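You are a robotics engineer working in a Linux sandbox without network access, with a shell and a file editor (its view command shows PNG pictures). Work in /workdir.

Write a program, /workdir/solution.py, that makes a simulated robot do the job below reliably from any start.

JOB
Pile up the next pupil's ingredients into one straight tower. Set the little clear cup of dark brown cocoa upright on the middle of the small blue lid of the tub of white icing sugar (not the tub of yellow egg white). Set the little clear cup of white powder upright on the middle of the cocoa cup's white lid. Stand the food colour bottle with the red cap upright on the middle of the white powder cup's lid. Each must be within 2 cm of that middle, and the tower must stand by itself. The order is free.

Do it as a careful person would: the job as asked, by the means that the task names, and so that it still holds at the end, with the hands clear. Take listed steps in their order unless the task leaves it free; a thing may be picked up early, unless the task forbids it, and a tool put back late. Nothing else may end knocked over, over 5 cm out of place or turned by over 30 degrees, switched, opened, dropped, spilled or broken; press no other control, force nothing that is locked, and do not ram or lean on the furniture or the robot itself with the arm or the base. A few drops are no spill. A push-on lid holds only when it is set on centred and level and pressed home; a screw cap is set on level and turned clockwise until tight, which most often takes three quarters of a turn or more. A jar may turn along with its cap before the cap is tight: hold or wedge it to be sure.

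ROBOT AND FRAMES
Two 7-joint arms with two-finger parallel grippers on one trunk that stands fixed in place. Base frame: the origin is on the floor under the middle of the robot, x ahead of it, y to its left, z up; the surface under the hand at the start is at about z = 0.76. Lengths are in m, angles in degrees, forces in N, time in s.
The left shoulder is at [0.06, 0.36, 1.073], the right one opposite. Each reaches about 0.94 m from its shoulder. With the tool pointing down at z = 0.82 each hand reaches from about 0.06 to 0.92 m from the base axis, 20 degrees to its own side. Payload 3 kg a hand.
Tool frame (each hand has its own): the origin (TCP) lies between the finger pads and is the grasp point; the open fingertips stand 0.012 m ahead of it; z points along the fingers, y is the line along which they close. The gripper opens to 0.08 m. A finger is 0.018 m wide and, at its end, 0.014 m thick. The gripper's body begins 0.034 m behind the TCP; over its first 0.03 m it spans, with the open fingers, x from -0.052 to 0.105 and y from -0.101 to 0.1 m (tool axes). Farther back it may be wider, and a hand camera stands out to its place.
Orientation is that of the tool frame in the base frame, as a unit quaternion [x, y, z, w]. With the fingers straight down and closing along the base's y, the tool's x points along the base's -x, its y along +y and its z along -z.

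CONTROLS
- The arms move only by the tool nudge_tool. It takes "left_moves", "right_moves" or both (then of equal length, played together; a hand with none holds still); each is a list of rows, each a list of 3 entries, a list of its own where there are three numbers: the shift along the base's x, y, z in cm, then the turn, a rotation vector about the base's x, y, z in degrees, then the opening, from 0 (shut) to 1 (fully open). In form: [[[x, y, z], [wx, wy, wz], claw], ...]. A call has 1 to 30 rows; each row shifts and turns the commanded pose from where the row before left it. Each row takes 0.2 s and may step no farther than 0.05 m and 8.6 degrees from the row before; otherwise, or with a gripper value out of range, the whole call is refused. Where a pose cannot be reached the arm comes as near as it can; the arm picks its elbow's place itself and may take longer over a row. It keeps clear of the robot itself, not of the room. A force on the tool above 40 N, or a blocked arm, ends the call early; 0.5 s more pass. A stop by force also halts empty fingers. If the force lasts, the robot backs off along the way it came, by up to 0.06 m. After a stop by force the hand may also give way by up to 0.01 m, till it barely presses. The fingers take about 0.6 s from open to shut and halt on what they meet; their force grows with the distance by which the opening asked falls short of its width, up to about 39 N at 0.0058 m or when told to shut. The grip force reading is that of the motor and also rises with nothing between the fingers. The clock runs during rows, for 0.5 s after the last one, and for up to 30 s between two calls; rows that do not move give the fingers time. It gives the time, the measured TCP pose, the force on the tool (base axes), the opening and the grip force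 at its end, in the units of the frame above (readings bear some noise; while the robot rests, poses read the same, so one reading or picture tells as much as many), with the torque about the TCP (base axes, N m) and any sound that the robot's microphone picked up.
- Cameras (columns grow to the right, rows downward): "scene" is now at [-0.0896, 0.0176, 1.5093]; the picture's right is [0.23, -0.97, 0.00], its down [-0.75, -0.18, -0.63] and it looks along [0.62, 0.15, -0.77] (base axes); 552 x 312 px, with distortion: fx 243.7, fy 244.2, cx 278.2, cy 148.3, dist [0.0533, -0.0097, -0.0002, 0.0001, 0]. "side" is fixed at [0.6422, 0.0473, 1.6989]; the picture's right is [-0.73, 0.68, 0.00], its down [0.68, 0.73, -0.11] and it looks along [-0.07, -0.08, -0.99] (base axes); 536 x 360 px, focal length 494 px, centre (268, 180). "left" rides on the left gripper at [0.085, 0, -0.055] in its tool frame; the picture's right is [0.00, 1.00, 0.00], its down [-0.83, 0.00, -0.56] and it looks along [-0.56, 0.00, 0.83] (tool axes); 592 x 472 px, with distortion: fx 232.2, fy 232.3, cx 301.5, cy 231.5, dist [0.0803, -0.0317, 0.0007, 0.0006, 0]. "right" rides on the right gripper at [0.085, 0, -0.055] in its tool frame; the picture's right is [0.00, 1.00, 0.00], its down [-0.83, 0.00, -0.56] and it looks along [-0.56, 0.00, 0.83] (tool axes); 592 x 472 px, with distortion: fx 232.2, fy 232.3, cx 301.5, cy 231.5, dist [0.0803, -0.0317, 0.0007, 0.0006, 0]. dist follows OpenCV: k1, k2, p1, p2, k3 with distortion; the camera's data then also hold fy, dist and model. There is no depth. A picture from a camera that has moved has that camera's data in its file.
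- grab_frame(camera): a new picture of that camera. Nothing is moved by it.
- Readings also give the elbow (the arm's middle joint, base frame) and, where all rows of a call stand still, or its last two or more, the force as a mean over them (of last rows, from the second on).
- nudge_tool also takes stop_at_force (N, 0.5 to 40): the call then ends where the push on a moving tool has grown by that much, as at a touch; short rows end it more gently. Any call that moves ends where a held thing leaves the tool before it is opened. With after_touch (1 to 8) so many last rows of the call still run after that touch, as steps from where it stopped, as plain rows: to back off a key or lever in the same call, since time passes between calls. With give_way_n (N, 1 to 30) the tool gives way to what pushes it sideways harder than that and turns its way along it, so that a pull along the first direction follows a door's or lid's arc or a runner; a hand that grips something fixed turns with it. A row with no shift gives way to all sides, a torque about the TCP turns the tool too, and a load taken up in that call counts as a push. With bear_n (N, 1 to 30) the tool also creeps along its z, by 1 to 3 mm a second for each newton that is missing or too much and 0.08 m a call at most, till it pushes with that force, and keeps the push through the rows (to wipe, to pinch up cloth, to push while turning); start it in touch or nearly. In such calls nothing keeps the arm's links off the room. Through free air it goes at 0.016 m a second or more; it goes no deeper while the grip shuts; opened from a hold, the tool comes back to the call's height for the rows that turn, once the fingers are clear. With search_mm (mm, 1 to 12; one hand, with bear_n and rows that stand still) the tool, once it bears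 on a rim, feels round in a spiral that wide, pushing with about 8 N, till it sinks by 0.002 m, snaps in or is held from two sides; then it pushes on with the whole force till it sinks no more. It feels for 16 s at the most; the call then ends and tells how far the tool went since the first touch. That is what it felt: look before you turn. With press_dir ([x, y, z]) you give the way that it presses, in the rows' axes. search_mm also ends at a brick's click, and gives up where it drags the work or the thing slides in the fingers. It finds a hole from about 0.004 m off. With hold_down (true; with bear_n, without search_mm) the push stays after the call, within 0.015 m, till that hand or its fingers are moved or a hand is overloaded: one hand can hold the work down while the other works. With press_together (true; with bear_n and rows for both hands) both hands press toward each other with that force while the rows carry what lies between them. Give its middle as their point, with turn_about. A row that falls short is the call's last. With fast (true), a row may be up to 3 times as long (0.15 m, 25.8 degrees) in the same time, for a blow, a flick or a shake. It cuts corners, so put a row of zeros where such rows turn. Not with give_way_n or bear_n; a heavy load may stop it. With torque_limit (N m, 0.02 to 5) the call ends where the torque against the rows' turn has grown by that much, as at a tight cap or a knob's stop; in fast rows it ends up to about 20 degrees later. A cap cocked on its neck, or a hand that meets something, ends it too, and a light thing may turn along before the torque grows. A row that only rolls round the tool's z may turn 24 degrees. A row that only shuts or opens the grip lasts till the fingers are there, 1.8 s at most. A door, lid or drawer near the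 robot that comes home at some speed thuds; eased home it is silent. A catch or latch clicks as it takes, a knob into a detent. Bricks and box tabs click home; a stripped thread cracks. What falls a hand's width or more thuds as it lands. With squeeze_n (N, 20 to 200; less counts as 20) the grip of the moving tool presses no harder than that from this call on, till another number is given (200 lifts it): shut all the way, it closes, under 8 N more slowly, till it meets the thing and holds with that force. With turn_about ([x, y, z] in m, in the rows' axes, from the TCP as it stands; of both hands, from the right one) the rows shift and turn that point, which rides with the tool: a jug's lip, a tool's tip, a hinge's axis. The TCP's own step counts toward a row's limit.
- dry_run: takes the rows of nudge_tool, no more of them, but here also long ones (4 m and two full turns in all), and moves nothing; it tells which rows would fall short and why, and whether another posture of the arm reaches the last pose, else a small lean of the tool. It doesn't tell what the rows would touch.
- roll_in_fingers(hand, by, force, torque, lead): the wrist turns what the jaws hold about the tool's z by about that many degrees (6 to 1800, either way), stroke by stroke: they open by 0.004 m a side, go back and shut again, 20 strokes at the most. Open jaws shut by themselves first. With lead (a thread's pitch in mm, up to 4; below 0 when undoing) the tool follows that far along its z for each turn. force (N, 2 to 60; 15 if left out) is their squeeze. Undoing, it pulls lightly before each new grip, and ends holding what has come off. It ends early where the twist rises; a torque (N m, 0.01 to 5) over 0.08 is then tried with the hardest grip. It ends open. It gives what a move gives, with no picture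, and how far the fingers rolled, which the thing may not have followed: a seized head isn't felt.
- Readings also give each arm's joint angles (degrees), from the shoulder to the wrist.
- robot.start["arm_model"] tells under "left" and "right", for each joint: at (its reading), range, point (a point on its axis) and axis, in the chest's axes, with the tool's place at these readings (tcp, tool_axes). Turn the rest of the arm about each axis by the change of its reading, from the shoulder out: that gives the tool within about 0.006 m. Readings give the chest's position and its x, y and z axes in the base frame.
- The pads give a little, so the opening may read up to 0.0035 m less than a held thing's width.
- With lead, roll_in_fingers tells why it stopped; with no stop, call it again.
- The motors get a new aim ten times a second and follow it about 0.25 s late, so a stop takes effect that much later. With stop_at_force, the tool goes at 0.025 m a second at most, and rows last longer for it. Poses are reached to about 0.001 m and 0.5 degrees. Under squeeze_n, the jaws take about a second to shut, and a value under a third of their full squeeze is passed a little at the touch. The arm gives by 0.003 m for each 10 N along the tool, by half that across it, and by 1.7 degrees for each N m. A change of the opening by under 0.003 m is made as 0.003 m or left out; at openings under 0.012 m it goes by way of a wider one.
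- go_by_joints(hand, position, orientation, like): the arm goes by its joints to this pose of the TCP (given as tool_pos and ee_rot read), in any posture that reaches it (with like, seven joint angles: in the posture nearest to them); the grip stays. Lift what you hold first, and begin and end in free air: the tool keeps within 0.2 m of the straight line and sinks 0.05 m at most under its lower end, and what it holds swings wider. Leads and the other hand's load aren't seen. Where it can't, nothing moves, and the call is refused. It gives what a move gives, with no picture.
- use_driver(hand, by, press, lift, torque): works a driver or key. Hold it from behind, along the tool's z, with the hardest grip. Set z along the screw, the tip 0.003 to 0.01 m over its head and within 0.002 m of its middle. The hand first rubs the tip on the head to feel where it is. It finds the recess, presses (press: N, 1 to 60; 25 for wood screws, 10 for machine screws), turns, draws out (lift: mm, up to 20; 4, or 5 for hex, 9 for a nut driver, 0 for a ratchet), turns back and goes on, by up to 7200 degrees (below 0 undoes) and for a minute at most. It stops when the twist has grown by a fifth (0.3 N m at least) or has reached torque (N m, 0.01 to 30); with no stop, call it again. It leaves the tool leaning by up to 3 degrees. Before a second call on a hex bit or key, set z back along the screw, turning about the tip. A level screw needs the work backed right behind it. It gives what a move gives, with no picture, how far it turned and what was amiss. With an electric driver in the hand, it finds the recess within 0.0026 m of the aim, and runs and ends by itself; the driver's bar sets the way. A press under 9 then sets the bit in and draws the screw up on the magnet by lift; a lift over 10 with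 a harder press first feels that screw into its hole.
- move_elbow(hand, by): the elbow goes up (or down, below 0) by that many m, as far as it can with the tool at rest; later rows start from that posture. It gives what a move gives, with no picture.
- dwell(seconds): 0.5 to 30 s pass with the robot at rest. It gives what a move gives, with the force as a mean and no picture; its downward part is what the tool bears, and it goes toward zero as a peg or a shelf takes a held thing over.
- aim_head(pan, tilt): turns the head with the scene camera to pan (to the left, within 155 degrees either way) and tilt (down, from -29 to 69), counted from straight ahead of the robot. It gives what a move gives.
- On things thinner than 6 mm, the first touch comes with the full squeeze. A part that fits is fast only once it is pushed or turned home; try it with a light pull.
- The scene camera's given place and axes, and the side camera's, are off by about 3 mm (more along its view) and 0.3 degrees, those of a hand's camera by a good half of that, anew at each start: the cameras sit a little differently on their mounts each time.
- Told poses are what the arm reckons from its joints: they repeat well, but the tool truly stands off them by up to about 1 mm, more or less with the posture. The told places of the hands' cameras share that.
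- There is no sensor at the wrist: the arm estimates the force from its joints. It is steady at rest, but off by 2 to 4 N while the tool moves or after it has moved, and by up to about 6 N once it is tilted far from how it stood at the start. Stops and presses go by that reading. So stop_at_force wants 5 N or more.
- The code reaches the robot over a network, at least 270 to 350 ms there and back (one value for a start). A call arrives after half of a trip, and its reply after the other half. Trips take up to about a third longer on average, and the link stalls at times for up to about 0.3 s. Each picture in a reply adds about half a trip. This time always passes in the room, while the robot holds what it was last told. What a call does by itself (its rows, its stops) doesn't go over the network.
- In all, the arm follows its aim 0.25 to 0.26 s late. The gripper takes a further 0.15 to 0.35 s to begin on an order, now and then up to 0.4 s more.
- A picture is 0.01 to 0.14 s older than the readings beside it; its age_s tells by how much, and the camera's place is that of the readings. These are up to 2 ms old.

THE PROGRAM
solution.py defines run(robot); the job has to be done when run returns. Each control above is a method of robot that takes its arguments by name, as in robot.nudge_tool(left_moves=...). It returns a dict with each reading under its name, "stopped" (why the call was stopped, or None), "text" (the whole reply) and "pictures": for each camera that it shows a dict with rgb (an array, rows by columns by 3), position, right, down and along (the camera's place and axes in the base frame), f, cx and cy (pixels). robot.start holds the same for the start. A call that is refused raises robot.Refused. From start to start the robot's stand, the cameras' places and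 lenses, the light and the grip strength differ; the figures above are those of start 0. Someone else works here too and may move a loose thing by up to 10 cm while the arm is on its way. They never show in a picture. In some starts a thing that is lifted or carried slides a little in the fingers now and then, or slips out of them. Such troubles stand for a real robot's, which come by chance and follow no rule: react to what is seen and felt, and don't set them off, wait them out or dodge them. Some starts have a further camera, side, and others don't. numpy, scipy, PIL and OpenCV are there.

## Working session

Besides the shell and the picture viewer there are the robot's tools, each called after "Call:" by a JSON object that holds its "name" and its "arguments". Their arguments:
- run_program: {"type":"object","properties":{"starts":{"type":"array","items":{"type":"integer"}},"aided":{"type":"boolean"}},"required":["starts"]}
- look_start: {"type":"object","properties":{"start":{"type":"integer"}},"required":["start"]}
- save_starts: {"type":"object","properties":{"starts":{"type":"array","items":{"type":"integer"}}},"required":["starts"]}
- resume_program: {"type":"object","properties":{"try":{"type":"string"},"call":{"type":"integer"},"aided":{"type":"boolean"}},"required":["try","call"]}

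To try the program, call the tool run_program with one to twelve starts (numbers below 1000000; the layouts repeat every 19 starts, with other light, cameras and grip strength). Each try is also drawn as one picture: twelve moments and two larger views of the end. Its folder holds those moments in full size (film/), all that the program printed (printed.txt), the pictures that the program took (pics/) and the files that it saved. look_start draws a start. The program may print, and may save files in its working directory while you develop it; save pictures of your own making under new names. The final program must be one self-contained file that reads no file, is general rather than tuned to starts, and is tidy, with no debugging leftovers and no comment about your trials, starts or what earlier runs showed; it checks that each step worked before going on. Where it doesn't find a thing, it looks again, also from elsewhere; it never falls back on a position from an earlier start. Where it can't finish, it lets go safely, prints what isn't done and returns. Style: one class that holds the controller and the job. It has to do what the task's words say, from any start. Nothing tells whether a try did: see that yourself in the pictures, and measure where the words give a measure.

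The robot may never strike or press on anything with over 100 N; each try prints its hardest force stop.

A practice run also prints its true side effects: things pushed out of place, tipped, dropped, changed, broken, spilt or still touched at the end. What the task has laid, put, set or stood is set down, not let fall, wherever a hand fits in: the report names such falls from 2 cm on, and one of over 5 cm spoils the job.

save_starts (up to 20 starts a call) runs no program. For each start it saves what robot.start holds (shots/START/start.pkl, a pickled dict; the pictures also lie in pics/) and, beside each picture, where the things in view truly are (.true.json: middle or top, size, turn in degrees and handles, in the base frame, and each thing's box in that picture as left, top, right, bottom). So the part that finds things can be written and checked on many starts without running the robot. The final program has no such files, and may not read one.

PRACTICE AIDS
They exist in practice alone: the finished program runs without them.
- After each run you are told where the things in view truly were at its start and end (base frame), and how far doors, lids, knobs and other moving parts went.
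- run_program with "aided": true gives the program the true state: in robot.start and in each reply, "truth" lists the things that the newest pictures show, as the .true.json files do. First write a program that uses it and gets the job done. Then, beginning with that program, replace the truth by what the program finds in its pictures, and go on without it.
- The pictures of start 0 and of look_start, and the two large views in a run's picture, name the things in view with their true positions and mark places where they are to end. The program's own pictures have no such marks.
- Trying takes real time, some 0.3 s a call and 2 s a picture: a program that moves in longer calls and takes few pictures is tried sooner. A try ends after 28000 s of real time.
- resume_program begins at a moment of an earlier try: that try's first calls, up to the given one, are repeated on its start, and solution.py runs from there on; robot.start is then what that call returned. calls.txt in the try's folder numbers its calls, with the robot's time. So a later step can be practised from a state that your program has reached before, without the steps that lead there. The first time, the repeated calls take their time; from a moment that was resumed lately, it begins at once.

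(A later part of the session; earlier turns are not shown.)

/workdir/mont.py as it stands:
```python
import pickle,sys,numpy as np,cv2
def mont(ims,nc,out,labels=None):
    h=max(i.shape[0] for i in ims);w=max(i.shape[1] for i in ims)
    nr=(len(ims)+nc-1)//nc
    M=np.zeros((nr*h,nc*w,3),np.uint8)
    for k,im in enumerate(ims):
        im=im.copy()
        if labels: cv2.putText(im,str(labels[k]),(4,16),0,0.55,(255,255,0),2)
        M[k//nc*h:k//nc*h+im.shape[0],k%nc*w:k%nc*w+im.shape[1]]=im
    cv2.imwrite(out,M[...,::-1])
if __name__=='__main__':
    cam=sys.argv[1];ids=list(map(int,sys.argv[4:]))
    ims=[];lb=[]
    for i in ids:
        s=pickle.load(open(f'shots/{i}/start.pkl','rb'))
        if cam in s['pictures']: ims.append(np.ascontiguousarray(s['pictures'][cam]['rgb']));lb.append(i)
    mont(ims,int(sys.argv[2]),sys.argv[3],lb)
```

View /workdir/runs/002_start2/film.png

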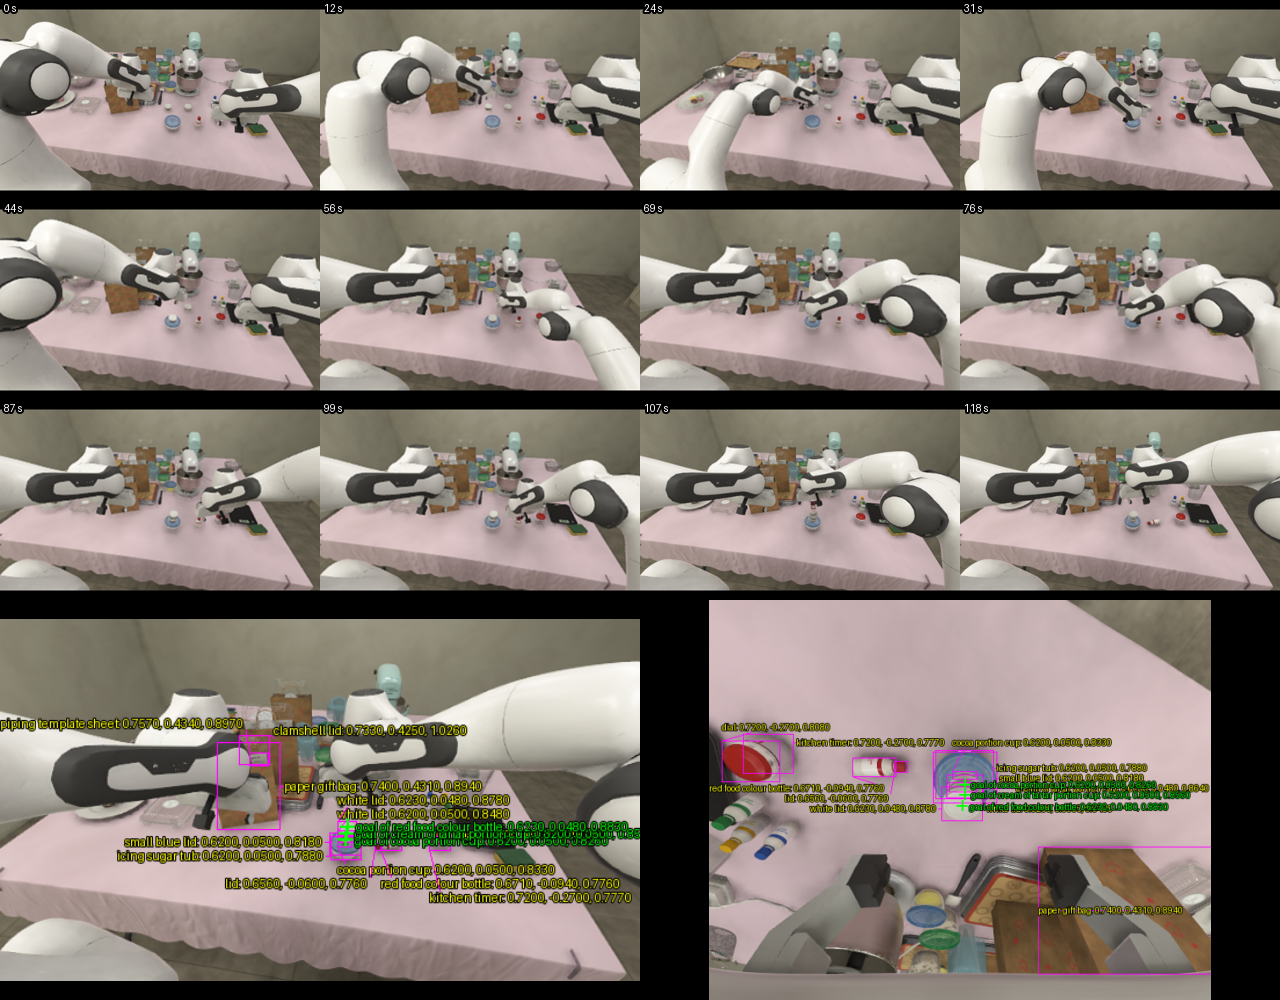

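```bash
cd /workdir/runs/002_start2; ls . pics film | head -120 | tr '\n' ' '; grep -v -E '^(left_|right_|chest|head|right joints|left joints)' printed.txt | cut -c1-330; sed -n 2,32p printed.txt | cut -c1-300; grep -E 'gripper_width|grasp_force' printed.txt | tr '\n' ' '
```

```text
.: calls.txt film film.png log.pkl pics printed.txt solution.py  film: 00_0s.png 01_12s.png 02_24s.png 03_31s.png 04_44s.png 05_56s.png 06_69s.png 07_76s.png 08_87s.png 09_99s.png 10_107s.png 11_118s.png  pics: 000_left.json 000_left.png 000_right.json 000_right.png 000_scene.json 000_scene.png 000_side.json 000_side.png 005_right.json 005_right.png 006_left.json 006_left.png 012_left.json 012_left.png 014_left.json 014_left.png 016_left.json 016_left.png 019_left.json 019_left.png 021_left.json 021_left.png 024_left.json 024_left.png 026_left.json 026_left.png 029_left.json 029_left.png 030_scene.json 030_scene.png 031_right.json 031_right.png 035_left.json 035_left.png 037_left.json 037_left.png 039_left.json 039_left.png 042_left.json 042_left.png 046_right.json 046_right.png 048_right.json 048_right.png 050_right.json 050_right.png 053_right.json 053_right.png 055_right.json 055_right.png 058_right.json 058_right.png 060_right.json 060_right.png 063_right.json 063_right.png 064_scene.json 064_scene.png 065_left.json 065_left.png 069_right.json 069_right.png 071_right.json 071_right.png 073_right.json 073_right.png 076_right.json 076_right.png 080_right.json 080_right.png 082_right.json 082_right.png 084_right.json 084_right.png 087_right.json 087_right.png 089_right.json 089_right.png 092_right.json 092_right.png 094_right.json 094_right.png 097_right.json 097_right.png 098_scene.json 098_scene.png 099_left.json 099_left.png 102_right.json 102_right.png 105_right.json 105_right.png 107_right.json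 107_right.png 109_right.json 109_right.png [{'name': 'cocoa portion cup', 'centre': [0.8, 0.1, 0.774], 'size': [0.052, 0.05, 0.028], 'yaw': -90.0, 'tilt': 0, 'foot_top_z': [0.76, 0.788]}, {'name': 'small blue lid', 'centre': [0.62, 0.05, 0.818], 'size': [0.109, 0.109, 0.008], 'yaw': -90.0, 'tilt': 0, 'foot_top_z': [0.814, 0.821]}]
left [0.42   0.2615 1.08  ] -> [0.4199, 0.261, 1.0788] None [1.6, -0.1, -1.3] 0.08 0.1 [9.3, -31.8, 5.7, 148.5, 3.2, 63.1, 12.6] [] 1.8
time: 1.8
dict_keys(['stopped', 'text', 'time', 'left_tool_pos', 'left_ee_rot', 'left_contact_force', 'left_torque', 'left_gripper_width', 'left_grasp_force', 'left_joint angles', 'left_elbow', 'right_tool_pos', 'right_ee_rot', 'right_contact_force', 'right_torque', 'right_gripper_width', 'right_grasp_force', 'right_joint angles', 'right_
left [0.4  0.3  1.08] -> [0.3998, 0.3005, 1.0809] None [1.0, -0.7, -1.3] 0.08 0.0 [7.4, -37.4, 2.3, 152.2, 1.5, 65.2, 8.5] [] 3.0
right [ 0.6  -0.05  1.08] -> [0.5998, -0.0502, 1.0806] None [1.3, -1.8, 0.9] 0.08 0.1 [15.3, 13.1, 15.9, 100.6, -3.7, 66.9, 22.1] [] 5.1
taken
{'stopped': None, 'text': 'right hand would fall short: row 1 (row 1: the arm is stretched; short by 0.178 m and 0.0 degrees; no clear posture reaches the last pose from here)', 'right hand would fall short': 'row 1 (row 1: the arm is stretched; short by 0.178 m and 0.0 degrees; no clear posture reaches the last pose from here)'
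{'stopped': None, 'text': 'every row is in reach', 'every row is in reach': '', 'truth': [{'name': 'cocoa portion cup', 'centre': [0.8, 0.1, 0.774], 'size': [0.052, 0.05, 0.028], 'yaw': -90.0, 'tilt': 0, 'foot_top_z': [0.76, 0.788]}, {'name': 'small blue lid', 'centre': [0.62, 0.05, 0.818], 'size': [0.109, 0.109, 0.008], 'yaw': 
right [ 0.4   -0.306  1.08 ] -> [0.4, -0.3058, 1.0783] None [0.2, -0.2, -0.5] 0.08 0.1 [5.9, -37.6, 2.9, 152.7, 2.1, 64.7, 7.2] [] 9.7
left [0.6868 0.1398 0.96  ] -> [0.6868, 0.1397, 0.9601] None [-1.0, -0.8, 0.7] 0.08 0.0 [12.5, 21.8, 7.2, 109.7, -4.1, 36.8, 2.7] [] 12.4
left [0.7717 0.1099 0.88  ] -> [0.7719, 0.111, 0.8806] None [0.4, -0.7, 0.6] 0.08 0.0 [14.5, 43.4, 5.8, 86.4, -5.9, 38.3, 3.2] [] 14.8
cocoa portion cup [0.8   0.1   0.774]
left [0.8   0.1   0.821] -> [0.8001, 0.1, 0.8213] None [-0.4, -1.6, 0.6] 0.08 0.0 [15.8, 55.5, 4.9, 73.8, -6.4, 39.2, 3.4] [] 16.7
left [0.8   0.1   0.782] -> [0.8002, 0.0992, 0.782] None [0.1, -1.3, 0.9] 0.08 0.1 [15.7, 59.8, 4.9, 72.2, -6.4, 36.0, 3.2] [] 18.7
grip time: 22.1
left [0.8   0.1   0.802] -> [0.7997, 0.1, 0.8024] None [0.1, -1.0, -1.4] 0.0599 17.0 [15.6, 57.3, 5.1, 73.6, -6.3, 37.2, 3.2] [] 24.1
left [0.8   0.1   0.873] -> [0.8005, 0.1003, 0.8728] None [0.9, -0.7, 0.0] 0.0599 17.4 [15.5, 50.2, 5.3, 75.3, -6.1, 42.8, 3.1] [] 26.5
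left [0.62  0.05  0.873] -> [0.6197, 0.0502, 0.8719] None [0.8, -2.1, -0.2] 0.0599 17.3 [24.5, 27.2, 4.5, 116.3, -9.3, 25.2, 17.0] [] 30.0
left [0.62  0.05  0.849] -> [0.6197, 0.0499, 0.8491] None [0.5, -1.7, 0.9] 0.0599 17.2 [24.8, 29.8, 3.9, 116.4, -9.9, 21.8, 17.5] [] 33.1
left [0.62  0.05  0.835] -> [0.6205, 0.0497, 0.8403] stopped in row 15 (left hand): the force on the tool changed by as much as was asked; the commanded pose now lies on the row's line, as far along as the tool got [0.1, -1.9, 1.6] 0.0599 17.1 [24.8, 31.1, 3.9, 115.8, -9.9, 21.6, 17.5] [] 37.1
{'name': 'cocoa portion cup', 'centre': [0.621, 0.05, 0.833], 'size': [0.052, 0.05, 0.028], 'yaw': -90.0, 'tilt': 0, 'foot_top_z': [0.819, 0.847]}
grip time: 39.5
left [0.62  0.05  0.902] -> [0.6201, 0.0498, 0.9013] None [0.6, -1.3, -0.7] 0.08 0.0 [23.8, 23.9, 5.3, 116.5, -8.2, 28.1, 16.0] [] 41.7
{'name': 'cocoa portion cup', 'centre': [0.62, 0.05, 0.833], 'size': [0.052, 0.05, 0.028], 'yaw': -90.0, 'tilt': 0, 'foot_top_z': [0.819, 0.847]}
left [0.5445 0.0765 1.05  ] -> [0.5447, 0.0769, 1.0496] None [1.1, -1.8, -0.7] 0.08 0.1 [23.2, -1.8, 7.6, 127.4, -3.5, 42.8, 13.9] [] 44.1
left [0.4   0.306 1.08 ] -> [0.3998, 0.3053, 1.0801] None [1.4, -1.8, -0.6] 0.08 0.2 [12.4, -37.8, -3.0, 152.6, -1.8, 64.9, 10.8] [] 47.1
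right [ 0.7089 -0.0953  0.96  ] -> [0.7082, -0.0955, 0.9603] None [2.6, -2.4, 0.8] 0.08 0.1 [13.7, 27.7, 9.5, 100.5, -7.0, 40.6, 4.4] [] 49.9
right [ 0.7922 -0.0613  0.88  ] -> [0.7919, -0.061, 0.8805] None [-0.5, -1.9, -0.4] 0.08 0.0 [16.4, 51.0, 8.1, 73.2, -8.2, 44.3, 4.0] [] 52.2
cream of tartar portion cup [ 0.82  -0.05   0.774]
right [ 0.82  -0.05   0.821] -> [0.8199, -0.0503, 0.8215] None [0.1, -1.5, 0.3] 0.08 0.1 [18.1, 64.7, 7.1, 56.9, -8.6, 46.8, 3.5] [] 54.0
right [ 0.82  -0.05   0.782] -> [0.8202, -0.0502, 0.7812] None [-1.5, -0.6, 1.8] 0.08 0.0 [18.4, 69.7, 6.8, 53.6, -8.7, 44.9, 3.4] [] 56.1
grip time: 60.2
right [ 0.82  -0.05   0.802] -> [0.8199, -0.0503, 0.801] None [0.2, -0.1, 0.3] 0.0501 17.3 [18.3, 67.1, 6.9, 55.4, -8.6, 45.9, 3.4] [] 62.2
right [ 0.82  -0.05   0.902] -> [0.8203, -0.05, 0.9026] None [0.7, -3.1, 1.0] 0.0501 17.3 [17.6, 57.3, 7.8, 58.1, -7.6, 53.3, 2.9] [] 64.8
right [0.62  0.05  0.902] -> [0.6204, 0.0488, 0.9023] None [1.0, -1.7, -0.5] 0.0501 17.5 [29.5, 31.7, 7.4, 103.3, -11.7, 33.9, 22.4] [] 68.7
right [0.62  0.05  0.878] -> [0.62, 0.0507, 0.879] None [0.0, -1.7, -0.2] 0.0501 17.4 [30.0, 34.2, 7.0, 103.0, -12.3, 31.7, 23.0] [] 71.8
right [0.62  0.05  0.864] -> [0.6199, 0.0509, 0.8691] stopped in row 15 (right hand): the force on the tool changed by as much as was asked; the commanded pose now lies on the row's line, as far along as the tool got [0.0, -1.7, 0.5] 0.0499 17.4 [30.6, 35.2, 6.4, 102.7, -12.9, 31.3, 23.7] [] 75.7
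{'name': 'cream of tartar portion cup', 'centre': [0.619, 0.052, 0.864], 'size': [0.052, 0.05, 0.028], 'yaw': -91.0, 'tilt': 2, 'foot_top_z': [0.849, 0.879]}
grip time: 78.2
right [0.62  0.05  0.931] -> [0.6195, 0.0501, 0.9307] None [-0.9, -2.2, 1.3] 0.08 0.1 [29.3, 29.0, 8.0, 103.0, -10.9, 36.8, 21.8] [] 80.4
{'name': 'cream of tartar portion cup', 'centre': [0.624, 0.045, 0.864], 'size': [0.052, 0.05, 0.028], 'yaw': -96.0, 'tilt': 1, 'foot_top_z': [0.849, 0.879]}
right [0.5459 0.0198 1.05  ] -> [0.5467, 0.0196, 1.0496] None [0.2, -3.2, -0.1] 0.08 0.0 [28.2, 7.4, 10.7, 116.0, -6.5, 45.0, 20.6] [] 82.7
left [0.4   0.306 1.08 ] -> [0.3996, 0.3065, 1.0804] None [1.2, 0.5, 0.2] 0.08 0.1 [12.3, -37.7, -3.0, 152.5, -2.0, 65.1, 10.8] [] 84.4
right [ 0.5388 -0.1652  0.96  ] -> [0.5383, -0.1655, 0.9597] None [0.8, -1.3, 0.8] 0.08 0.1 [18.1, 3.4, 4.0, 132.3, -0.4, 44.3, 0.3] [] 86.5
right [ 0.6222 -0.1313  0.88  ] -> [0.623, -0.1313, 0.8801] None [-0.4, -0.6, -0.6] 0.08 0.0 [18.6, 24.9, 3.6, 114.4, -2.5, 40.9, 1.8] [] 88.8
red food colour bottle [ 0.65  -0.12   0.801]
right [ 0.65  -0.12   0.876] -> [0.6495, -0.12, 0.8766] None [0.4, -2.2, -1.2] 0.08 0.0 [18.9, 29.4, 3.5, 107.7, -2.7, 42.9, 1.9] [] 90.4
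right [ 0.65  -0.12   0.822] -> [0.6502, -0.1198, 0.8213] None [1.8, -0.4, 0.2] 0.08 0.1 [19.1, 35.4, 3.2, 107.3, -3.3, 37.4, 2.3] [] 92.7
grip time: 97.3
right [ 0.65  -0.12   0.842] -> [0.6502, -0.12, 0.8422] stopped in row 3 (right hand): the held thing left the tool; the commanded pose is now the measured one [0.5, -0.2, -1.8] 0.0269 0.0 [18.8, 33.0, 3.5, 107.7, -3.2, 39.1, 1.7] [] 99.3
right [ 0.65  -0.12   0.972] -> [0.6495, -0.1204, 0.9724] None [0.0, -0.9, -0.1] 0.0191 16.2 [18.2, 21.0, 4.4, 105.2, -2.0, 54.0, 1.3] [] 102.2
right [0.62  0.05  0.972] -> [0.6209, 0.0501, 0.9716] None [1.9, -2.1, 0.6] 0.0191 16.4 [29.7, 31.3, 7.9, 89.1, -4.8, 60.0, 16.9] [] 105.5
right [0.62  0.05  0.948] -> [0.6211, 0.0517, 0.9602] None [-1.1, -3.1, 19.0] 0.0192 16.5 [29.9, 31.9, 7.8, 90.1, -5.1, 57.7, 17.1] [] 108.7
right [0.62  0.05  0.934] -> [0.6208, 0.0513, 0.9611] stopped in row 5 (right hand): the force on the tool changed by as much as was asked; the commanded pose now lies on the row's line, as far along as the tool got [-0.1, -2.0, 4.1] 0.0191 17.1 [29.7, 31.8, 7.9, 90.2, -4.9, 57.8, 17.0] [] 110.7
{'name': 'red food colour bottle', 'centre': [0.62, 0.052, 0.921], 'size': [0.032, 0.032, 0.083], 'yaw': -85.0, 'tilt': 1, 'foot_top_z': [0.879, 0.963]}
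grip time: 113.3
right [0.62  0.05  1.016] -> [0.6205, 0.0501, 1.0154] None [1.7, -1.7, -2.3] 0.0796 0.1 [29.7, 28.7, 8.2, 86.8, -4.6, 64.5, 16.8] [] 115.4
{'name': 'red food colour bottle', 'centre': [0.671, -0.094, 0.776], 'size': [0.032, 0.032, 0.083], 'yaw': -157.0, 'tilt': 90, 'foot_top_z': [0.758, 0.794]}
right [0.5459 0.0199 1.05  ] -> [0.5452, 0.0195, 1.0488] None [0.4, -0.3, -0.8] 0.0796 0.1 [29.2, 12.8, 9.6, 105.3, -2.4, 62.1, 17.5] [] 117.5
left [0.42   0.2615 1.08  ] -> [0.4199, 0.261, 1.0788] None [1.6, -0.1, -1.3] 0.08 0.1 [9.3, -31.8, 5.7, 148.5, 3.2, 63.1, 12.6] [] 1.8
time: 1.8
left_tool_pos: [0.4199, 0.261, 1.0788]
left_ee_rot: [0.0, 1.0, 0.001, 0.001]
left_contact_force: [1.6, -0.1, -1.3]
left_torque: [-0.06, 0.13, -0.04]
left_gripper_width: 0.08
left_grasp_force: 0.1
left_joint angles: [9.3, -31.8, 5.7, 148.5, 3.2, 63.1, 12.6]
left_elbow: [-0.037, 0.368, 1.3849]
right_tool_pos: [0.4703, -0.2319, 0.9951]
right_ee_rot: [0.001, 1.0, 0.0, 0.0]
right_contact_force: [0.5, -1.2, -0.1]
right_torque: [0.08, -0.04, 0.09]
right_gripper_width: 0.08
right_grasp_force: 0.0
right_joint angles: [8.6, -14.5, 8.8, 146.6, 3.0, 47.7, 15.2]
right_elbow: [0.0581, -0.348, 1.399]
left joints allow a turn about the tool's z of: [280.0, -160.0]
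chest position: [0.0005, -0.0004, 1.073]
chest axes: [[1.0, 0.0001, -0.0004], [-0.0001, 1.0, 0.0], [0.0004, 0.0, 1.0]]
head pan, tilt: [9.2, 36.2]
dict_keys(['stopped', 'text', 'time', 'left_tool_pos', 'left_ee_rot', 'left_contact_force', 'left_torque', 'left_gripper_width', 'left_grasp_force', 'left_joint angles', 'left_elbow', 'right_tool_pos', 'right_ee_rot', 'right_contact_force', 'right_torque', 'right_gripper_width', 'right_grasp_force',
left [0.4  0.3  1.08] -> [0.3998, 0.3005, 1.0809] None [1.0, -0.7, -1.3] 0.08 0.0 [7.4, -37.4, 2.3, 152.2, 1.5, 65.2, 8.5] [] 3.0
right [ 0.6  -0.05  1.08] -> [0.5998, -0.0502, 1.0806] None [1.3, -1.8, 0.9] 0.08 0.1 [15.3, 13.1, 15.9, 100.6, -3.7, 66.9, 22.1] [] 5.1
taken
{'stopped': None, 'text': 'right hand would fall short: row 1 (row 1: the arm is stretched; short by 0.178 m and 0.0 degrees; no clear posture reaches the last pose from here)', 'right hand would fall short': 'row 1 (row 1: the arm is stretched; short by 0.178 m and 0.0 degrees; no clear posture rea
{'stopped': None, 'text': 'every row is in reach', 'every row is in reach': '', 'truth': [{'name': 'cocoa portion cup', 'centre': [0.8, 0.1, 0.774], 'size': [0.052, 0.05, 0.028], 'yaw': -90.0, 'tilt': 0, 'foot_top_z': [0.76, 0.788]}, {'name': 'small blue lid', 'centre': [0.62, 0.05, 0.818], 'size': 
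right [ 0.4   -0.306  1.08 ] -> [0.4, -0.3058, 1.0783] None [0.2, -0.2, -0.5] 0.08 0.1 [5.9, -37.6, 2.9, 152.7, 2.1, 64.7, 7.2] [] 9.7
left [0.6868 0.1398 0.96  ] -> [0.6868, 0.1397, 0.9601] None [-1.0, -0.8, 0.7] 0.08 0.0 [12.5, 21.8, 7.2, 109.7, -4.1, 36.8, 2.7] [] 12.4
left [0.7717 0.1099 0.88  ] -> [0.7719, 0.111, 0.8806] None [0.4, -0.7, 0.6] 0.08 0.0 [14.5, 43.4, 5.8, 86.4, -5.9, 38.3, 3.2] [] 14.8
left_gripper_width: 0.08 left_grasp_force: 0.1 right_gripper_width: 0.08 right_grasp_force: 0.0 dict_keys(['stopped', 'text', 'time', 'left_tool_pos', 'left_ee_rot', 'left_contact_force', 'left_torque', 'left_gripper_width', 'left_grasp_force', 'left_joint angles', 'left_elbow', 'right_tool_pos', 'right_ee_rot', 'right_contact_force', 'right_torque', 'right_gripper_width', 'right_grasp_force', 'right_joint angles', 'right_elbow', "left joints allow a turn about the tool's z of", 'chest position', 'chest axes', 'head pan, tilt', 'truth', 'pictures']) left_gripper_width: 0.0599 left_grasp_force: 17.3 right_gripper_width: 0.08 right_grasp_force: 0.0 left_gripper_width: 0.08 left_grasp_force: 0.0 right_gripper_width: 0.08 right_grasp_force: 0.1 left_gripper_width: 0.08 left_grasp_force: 0.0 right_gripper_width: 0.0501 right_grasp_force: 17.6 left_gripper_width: 0.08 left_grasp_force: 0.1 right_gripper_width: 0.08 right_grasp_force: 0.0 left_gripper_width: 0.08 left_grasp_force: 0.0 right_gripper_width: 0.0309 right_grasp_force: 17.4 left_gripper_width: 0.08 left_grasp_force: 0.0 right_gripper_width: 0.0796 right_grasp_force: 0.1 
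```

```bash
cd /workdir; cat > runmont.py <<'E'
import sys,glob,cv2,os
from mont import mont
d=sys.argv[1];out=sys.argv[2];nc=int(sys.argv[3]);sc=float(sys.argv[4])
fs=[]
for n in sys.argv[5:]: fs+=sorted(glob.glob(f'{d}/pics/{int(n):03d}_*.png'))
mont([cv2.resize(cv2.imread(f)[...,::-1],None,fx=sc,fy=sc,interpolation=cv2.INTER_AREA if sc<1 else cv2.INTER_CUBIC) for f in fs],nc,out,[os.path.basename(f) for f in fs])
E
python3 runmont.py runs/002_start2 v/a.png 3 1 5 6 12 14 16 19 21 29 35; python3 runmont.py runs/002_start2 v/b.png 3 1 46 48 53 55 58 63 69 71 73;  python3 runmont.py runs/002_start2 v/c.png 3 1 80 82 87 89 92 97 99 102 105
```

```text
(no output)
```

View /workdir/v/a.png

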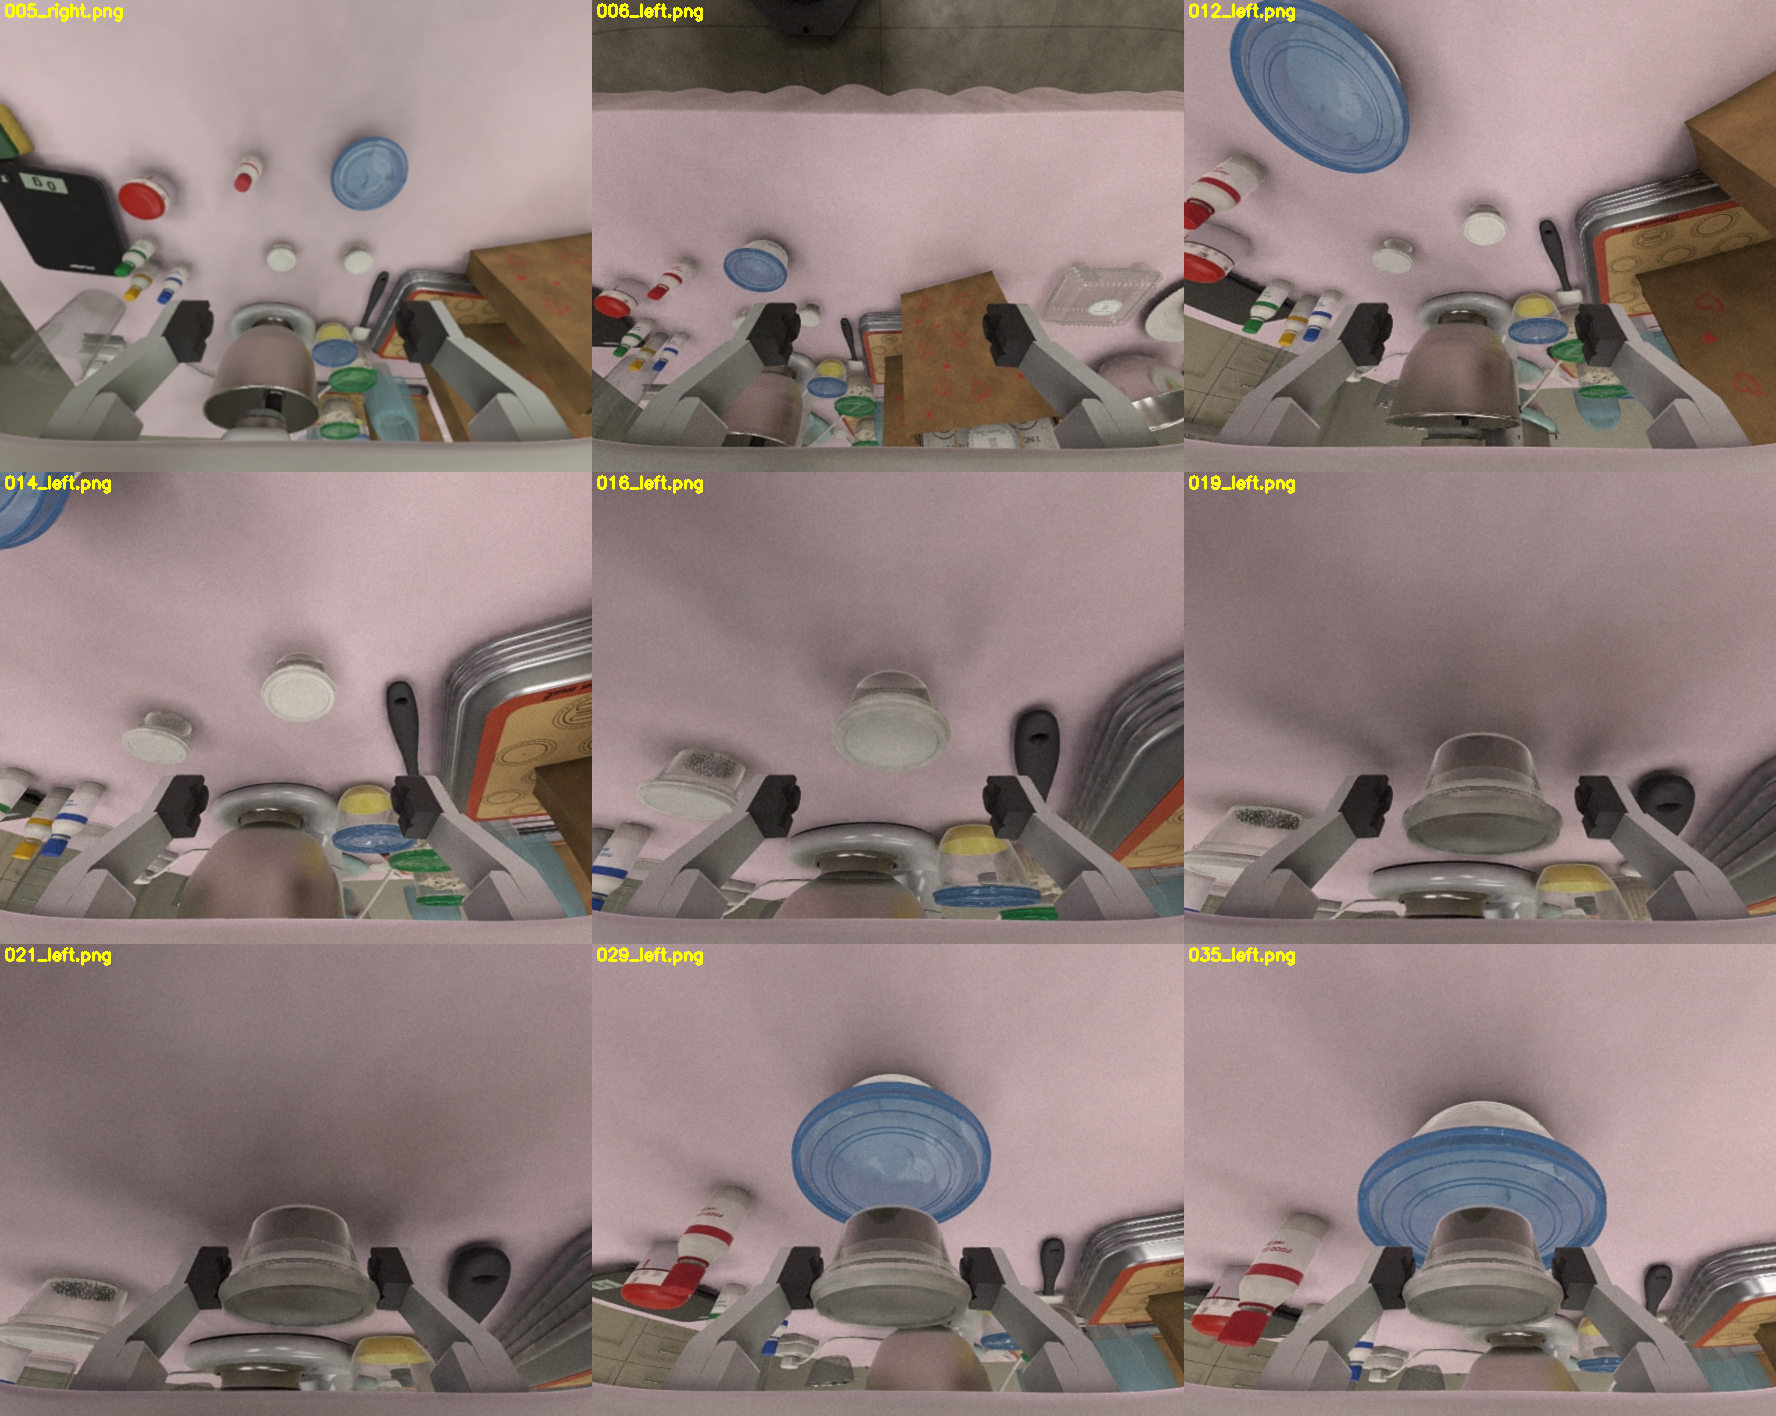

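View /workdir/v/b.png

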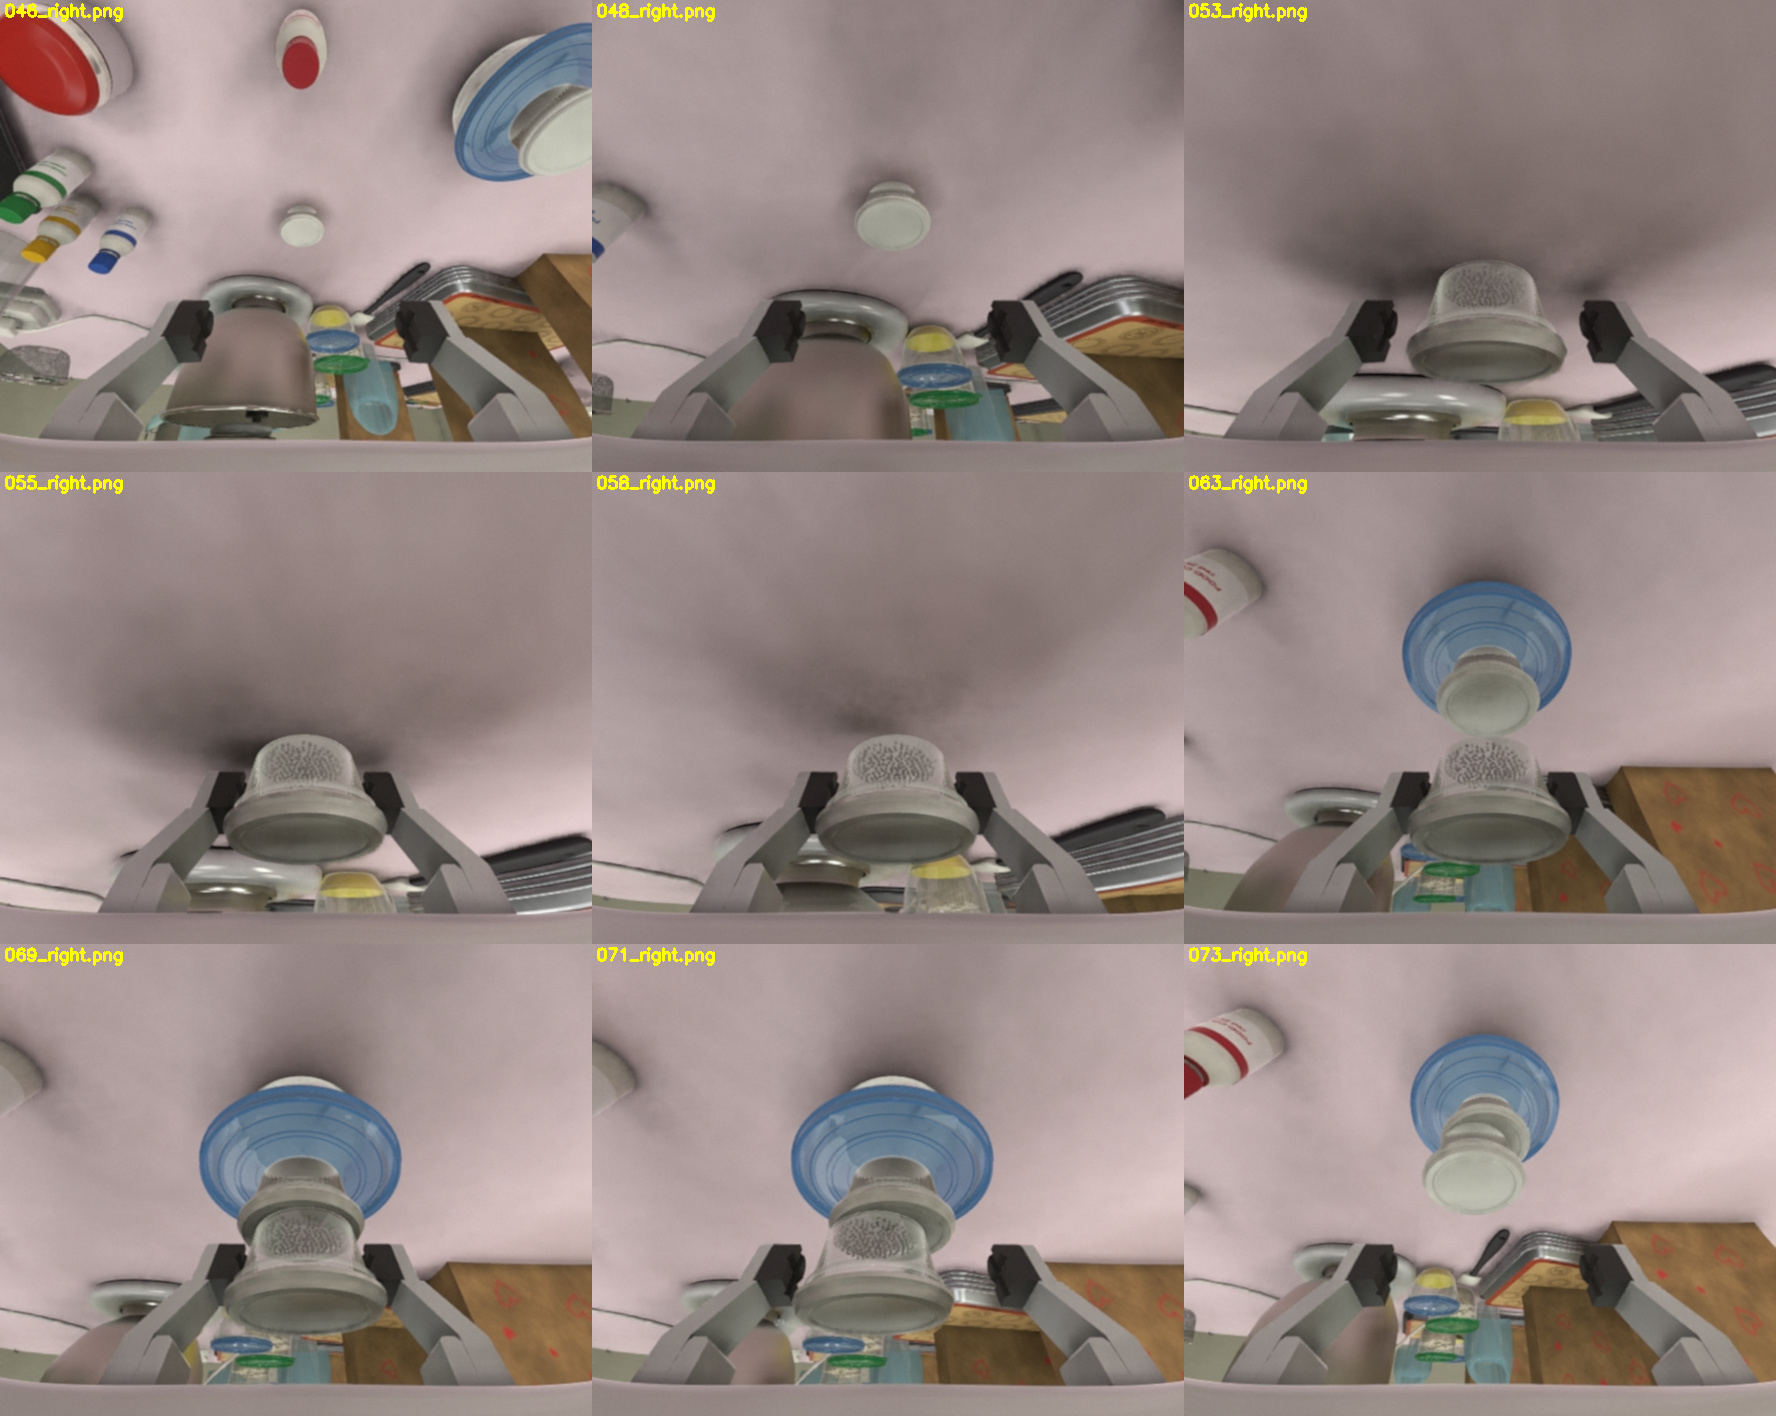

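View /workdir/v/c.png

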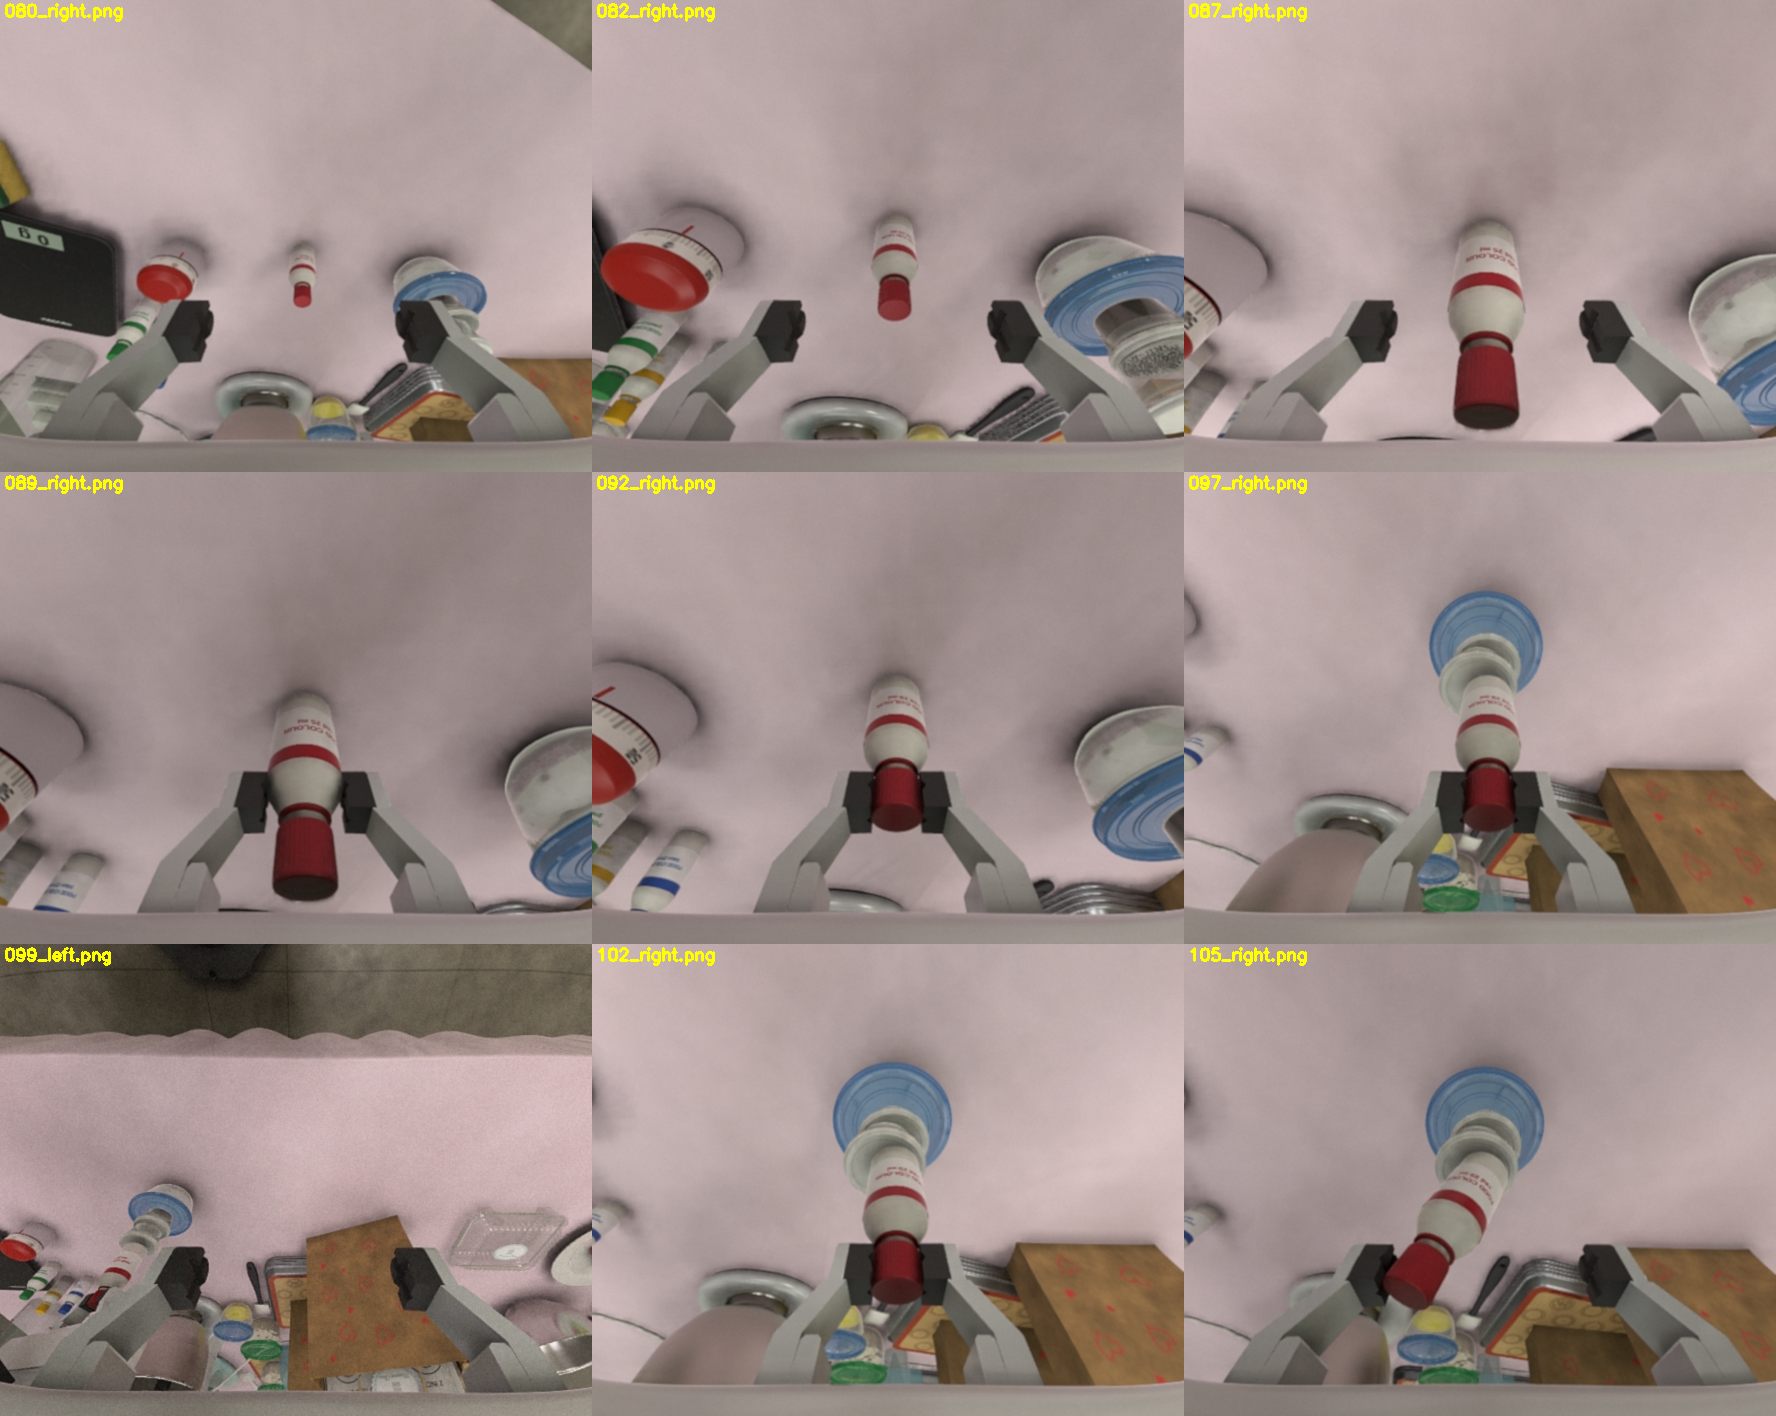

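```bash
cd /workdir; cat runs/002_start2/calls.txt | cut -c1-150 | sed -n '30,75p'; python3 -c "
import cv2,numpy as np
from mont import mont
ims=[]
for n in ['021_left','055_right','069_right','071_right','102_right','105_right']:
    im=cv2.imread(f'runs/002_start2/pics/{n}.png')[...,::-1][240:400,170:430]
    im=(255*(im/255.)**.6).astype(np.uint8)
    ims.append(cv2.resize(im,None,fx=3,fy=3,interpolation=cv2.INTER_CUBIC))
mont(ims,2,'v/a.png')
"
```

```text
30 39.5 s nudge_tool
31 39.8 s grab_frame
32 41.7 s nudge_tool
33 42.1 s grab_frame
34 44.1 s nudge_tool
35 44.5 s grab_frame
36 47.1 s nudge_tool
37 49.9 s nudge_tool
38 50.3 s grab_frame
39 52.2 s nudge_tool
40 52.5 s grab_frame
41 54.0 s nudge_tool
42 54.5 s grab_frame
43 56.1 s nudge_tool
44 56.5 s grab_frame
45 60.2 s nudge_tool
46 60.5 s grab_frame
47 62.2 s nudge_tool
48 62.6 s grab_frame
49 64.8 s nudge_tool
50 65.2 s grab_frame
51 68.7 s nudge_tool
52 69.1 s grab_frame
53 69.7 s grab_frame
54 70.2 s grab_frame
55 71.8 s nudge_tool
56 75.7 s nudge_tool
57 76.1 s grab_frame
58 78.2 s nudge_tool
59 78.6 s grab_frame
60 80.4 s nudge_tool
61 80.8 s grab_frame
62 82.7 s nudge_tool
63 83.1 s grab_frame
64 84.4 s nudge_tool
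65 86.5 s nudge_tool
66 86.9 s grab_frame
67 88.8 s nudge_tool
68 89.1 s grab_frame
69 90.4 s nudge_tool
70 90.8 s grab_frame
71 92.7 s nudge_tool
72 93.0 s grab_frame
73 97.3 s nudge_tool
74 97.6 s grab_frame
75 99.3 s nudge_tool
```

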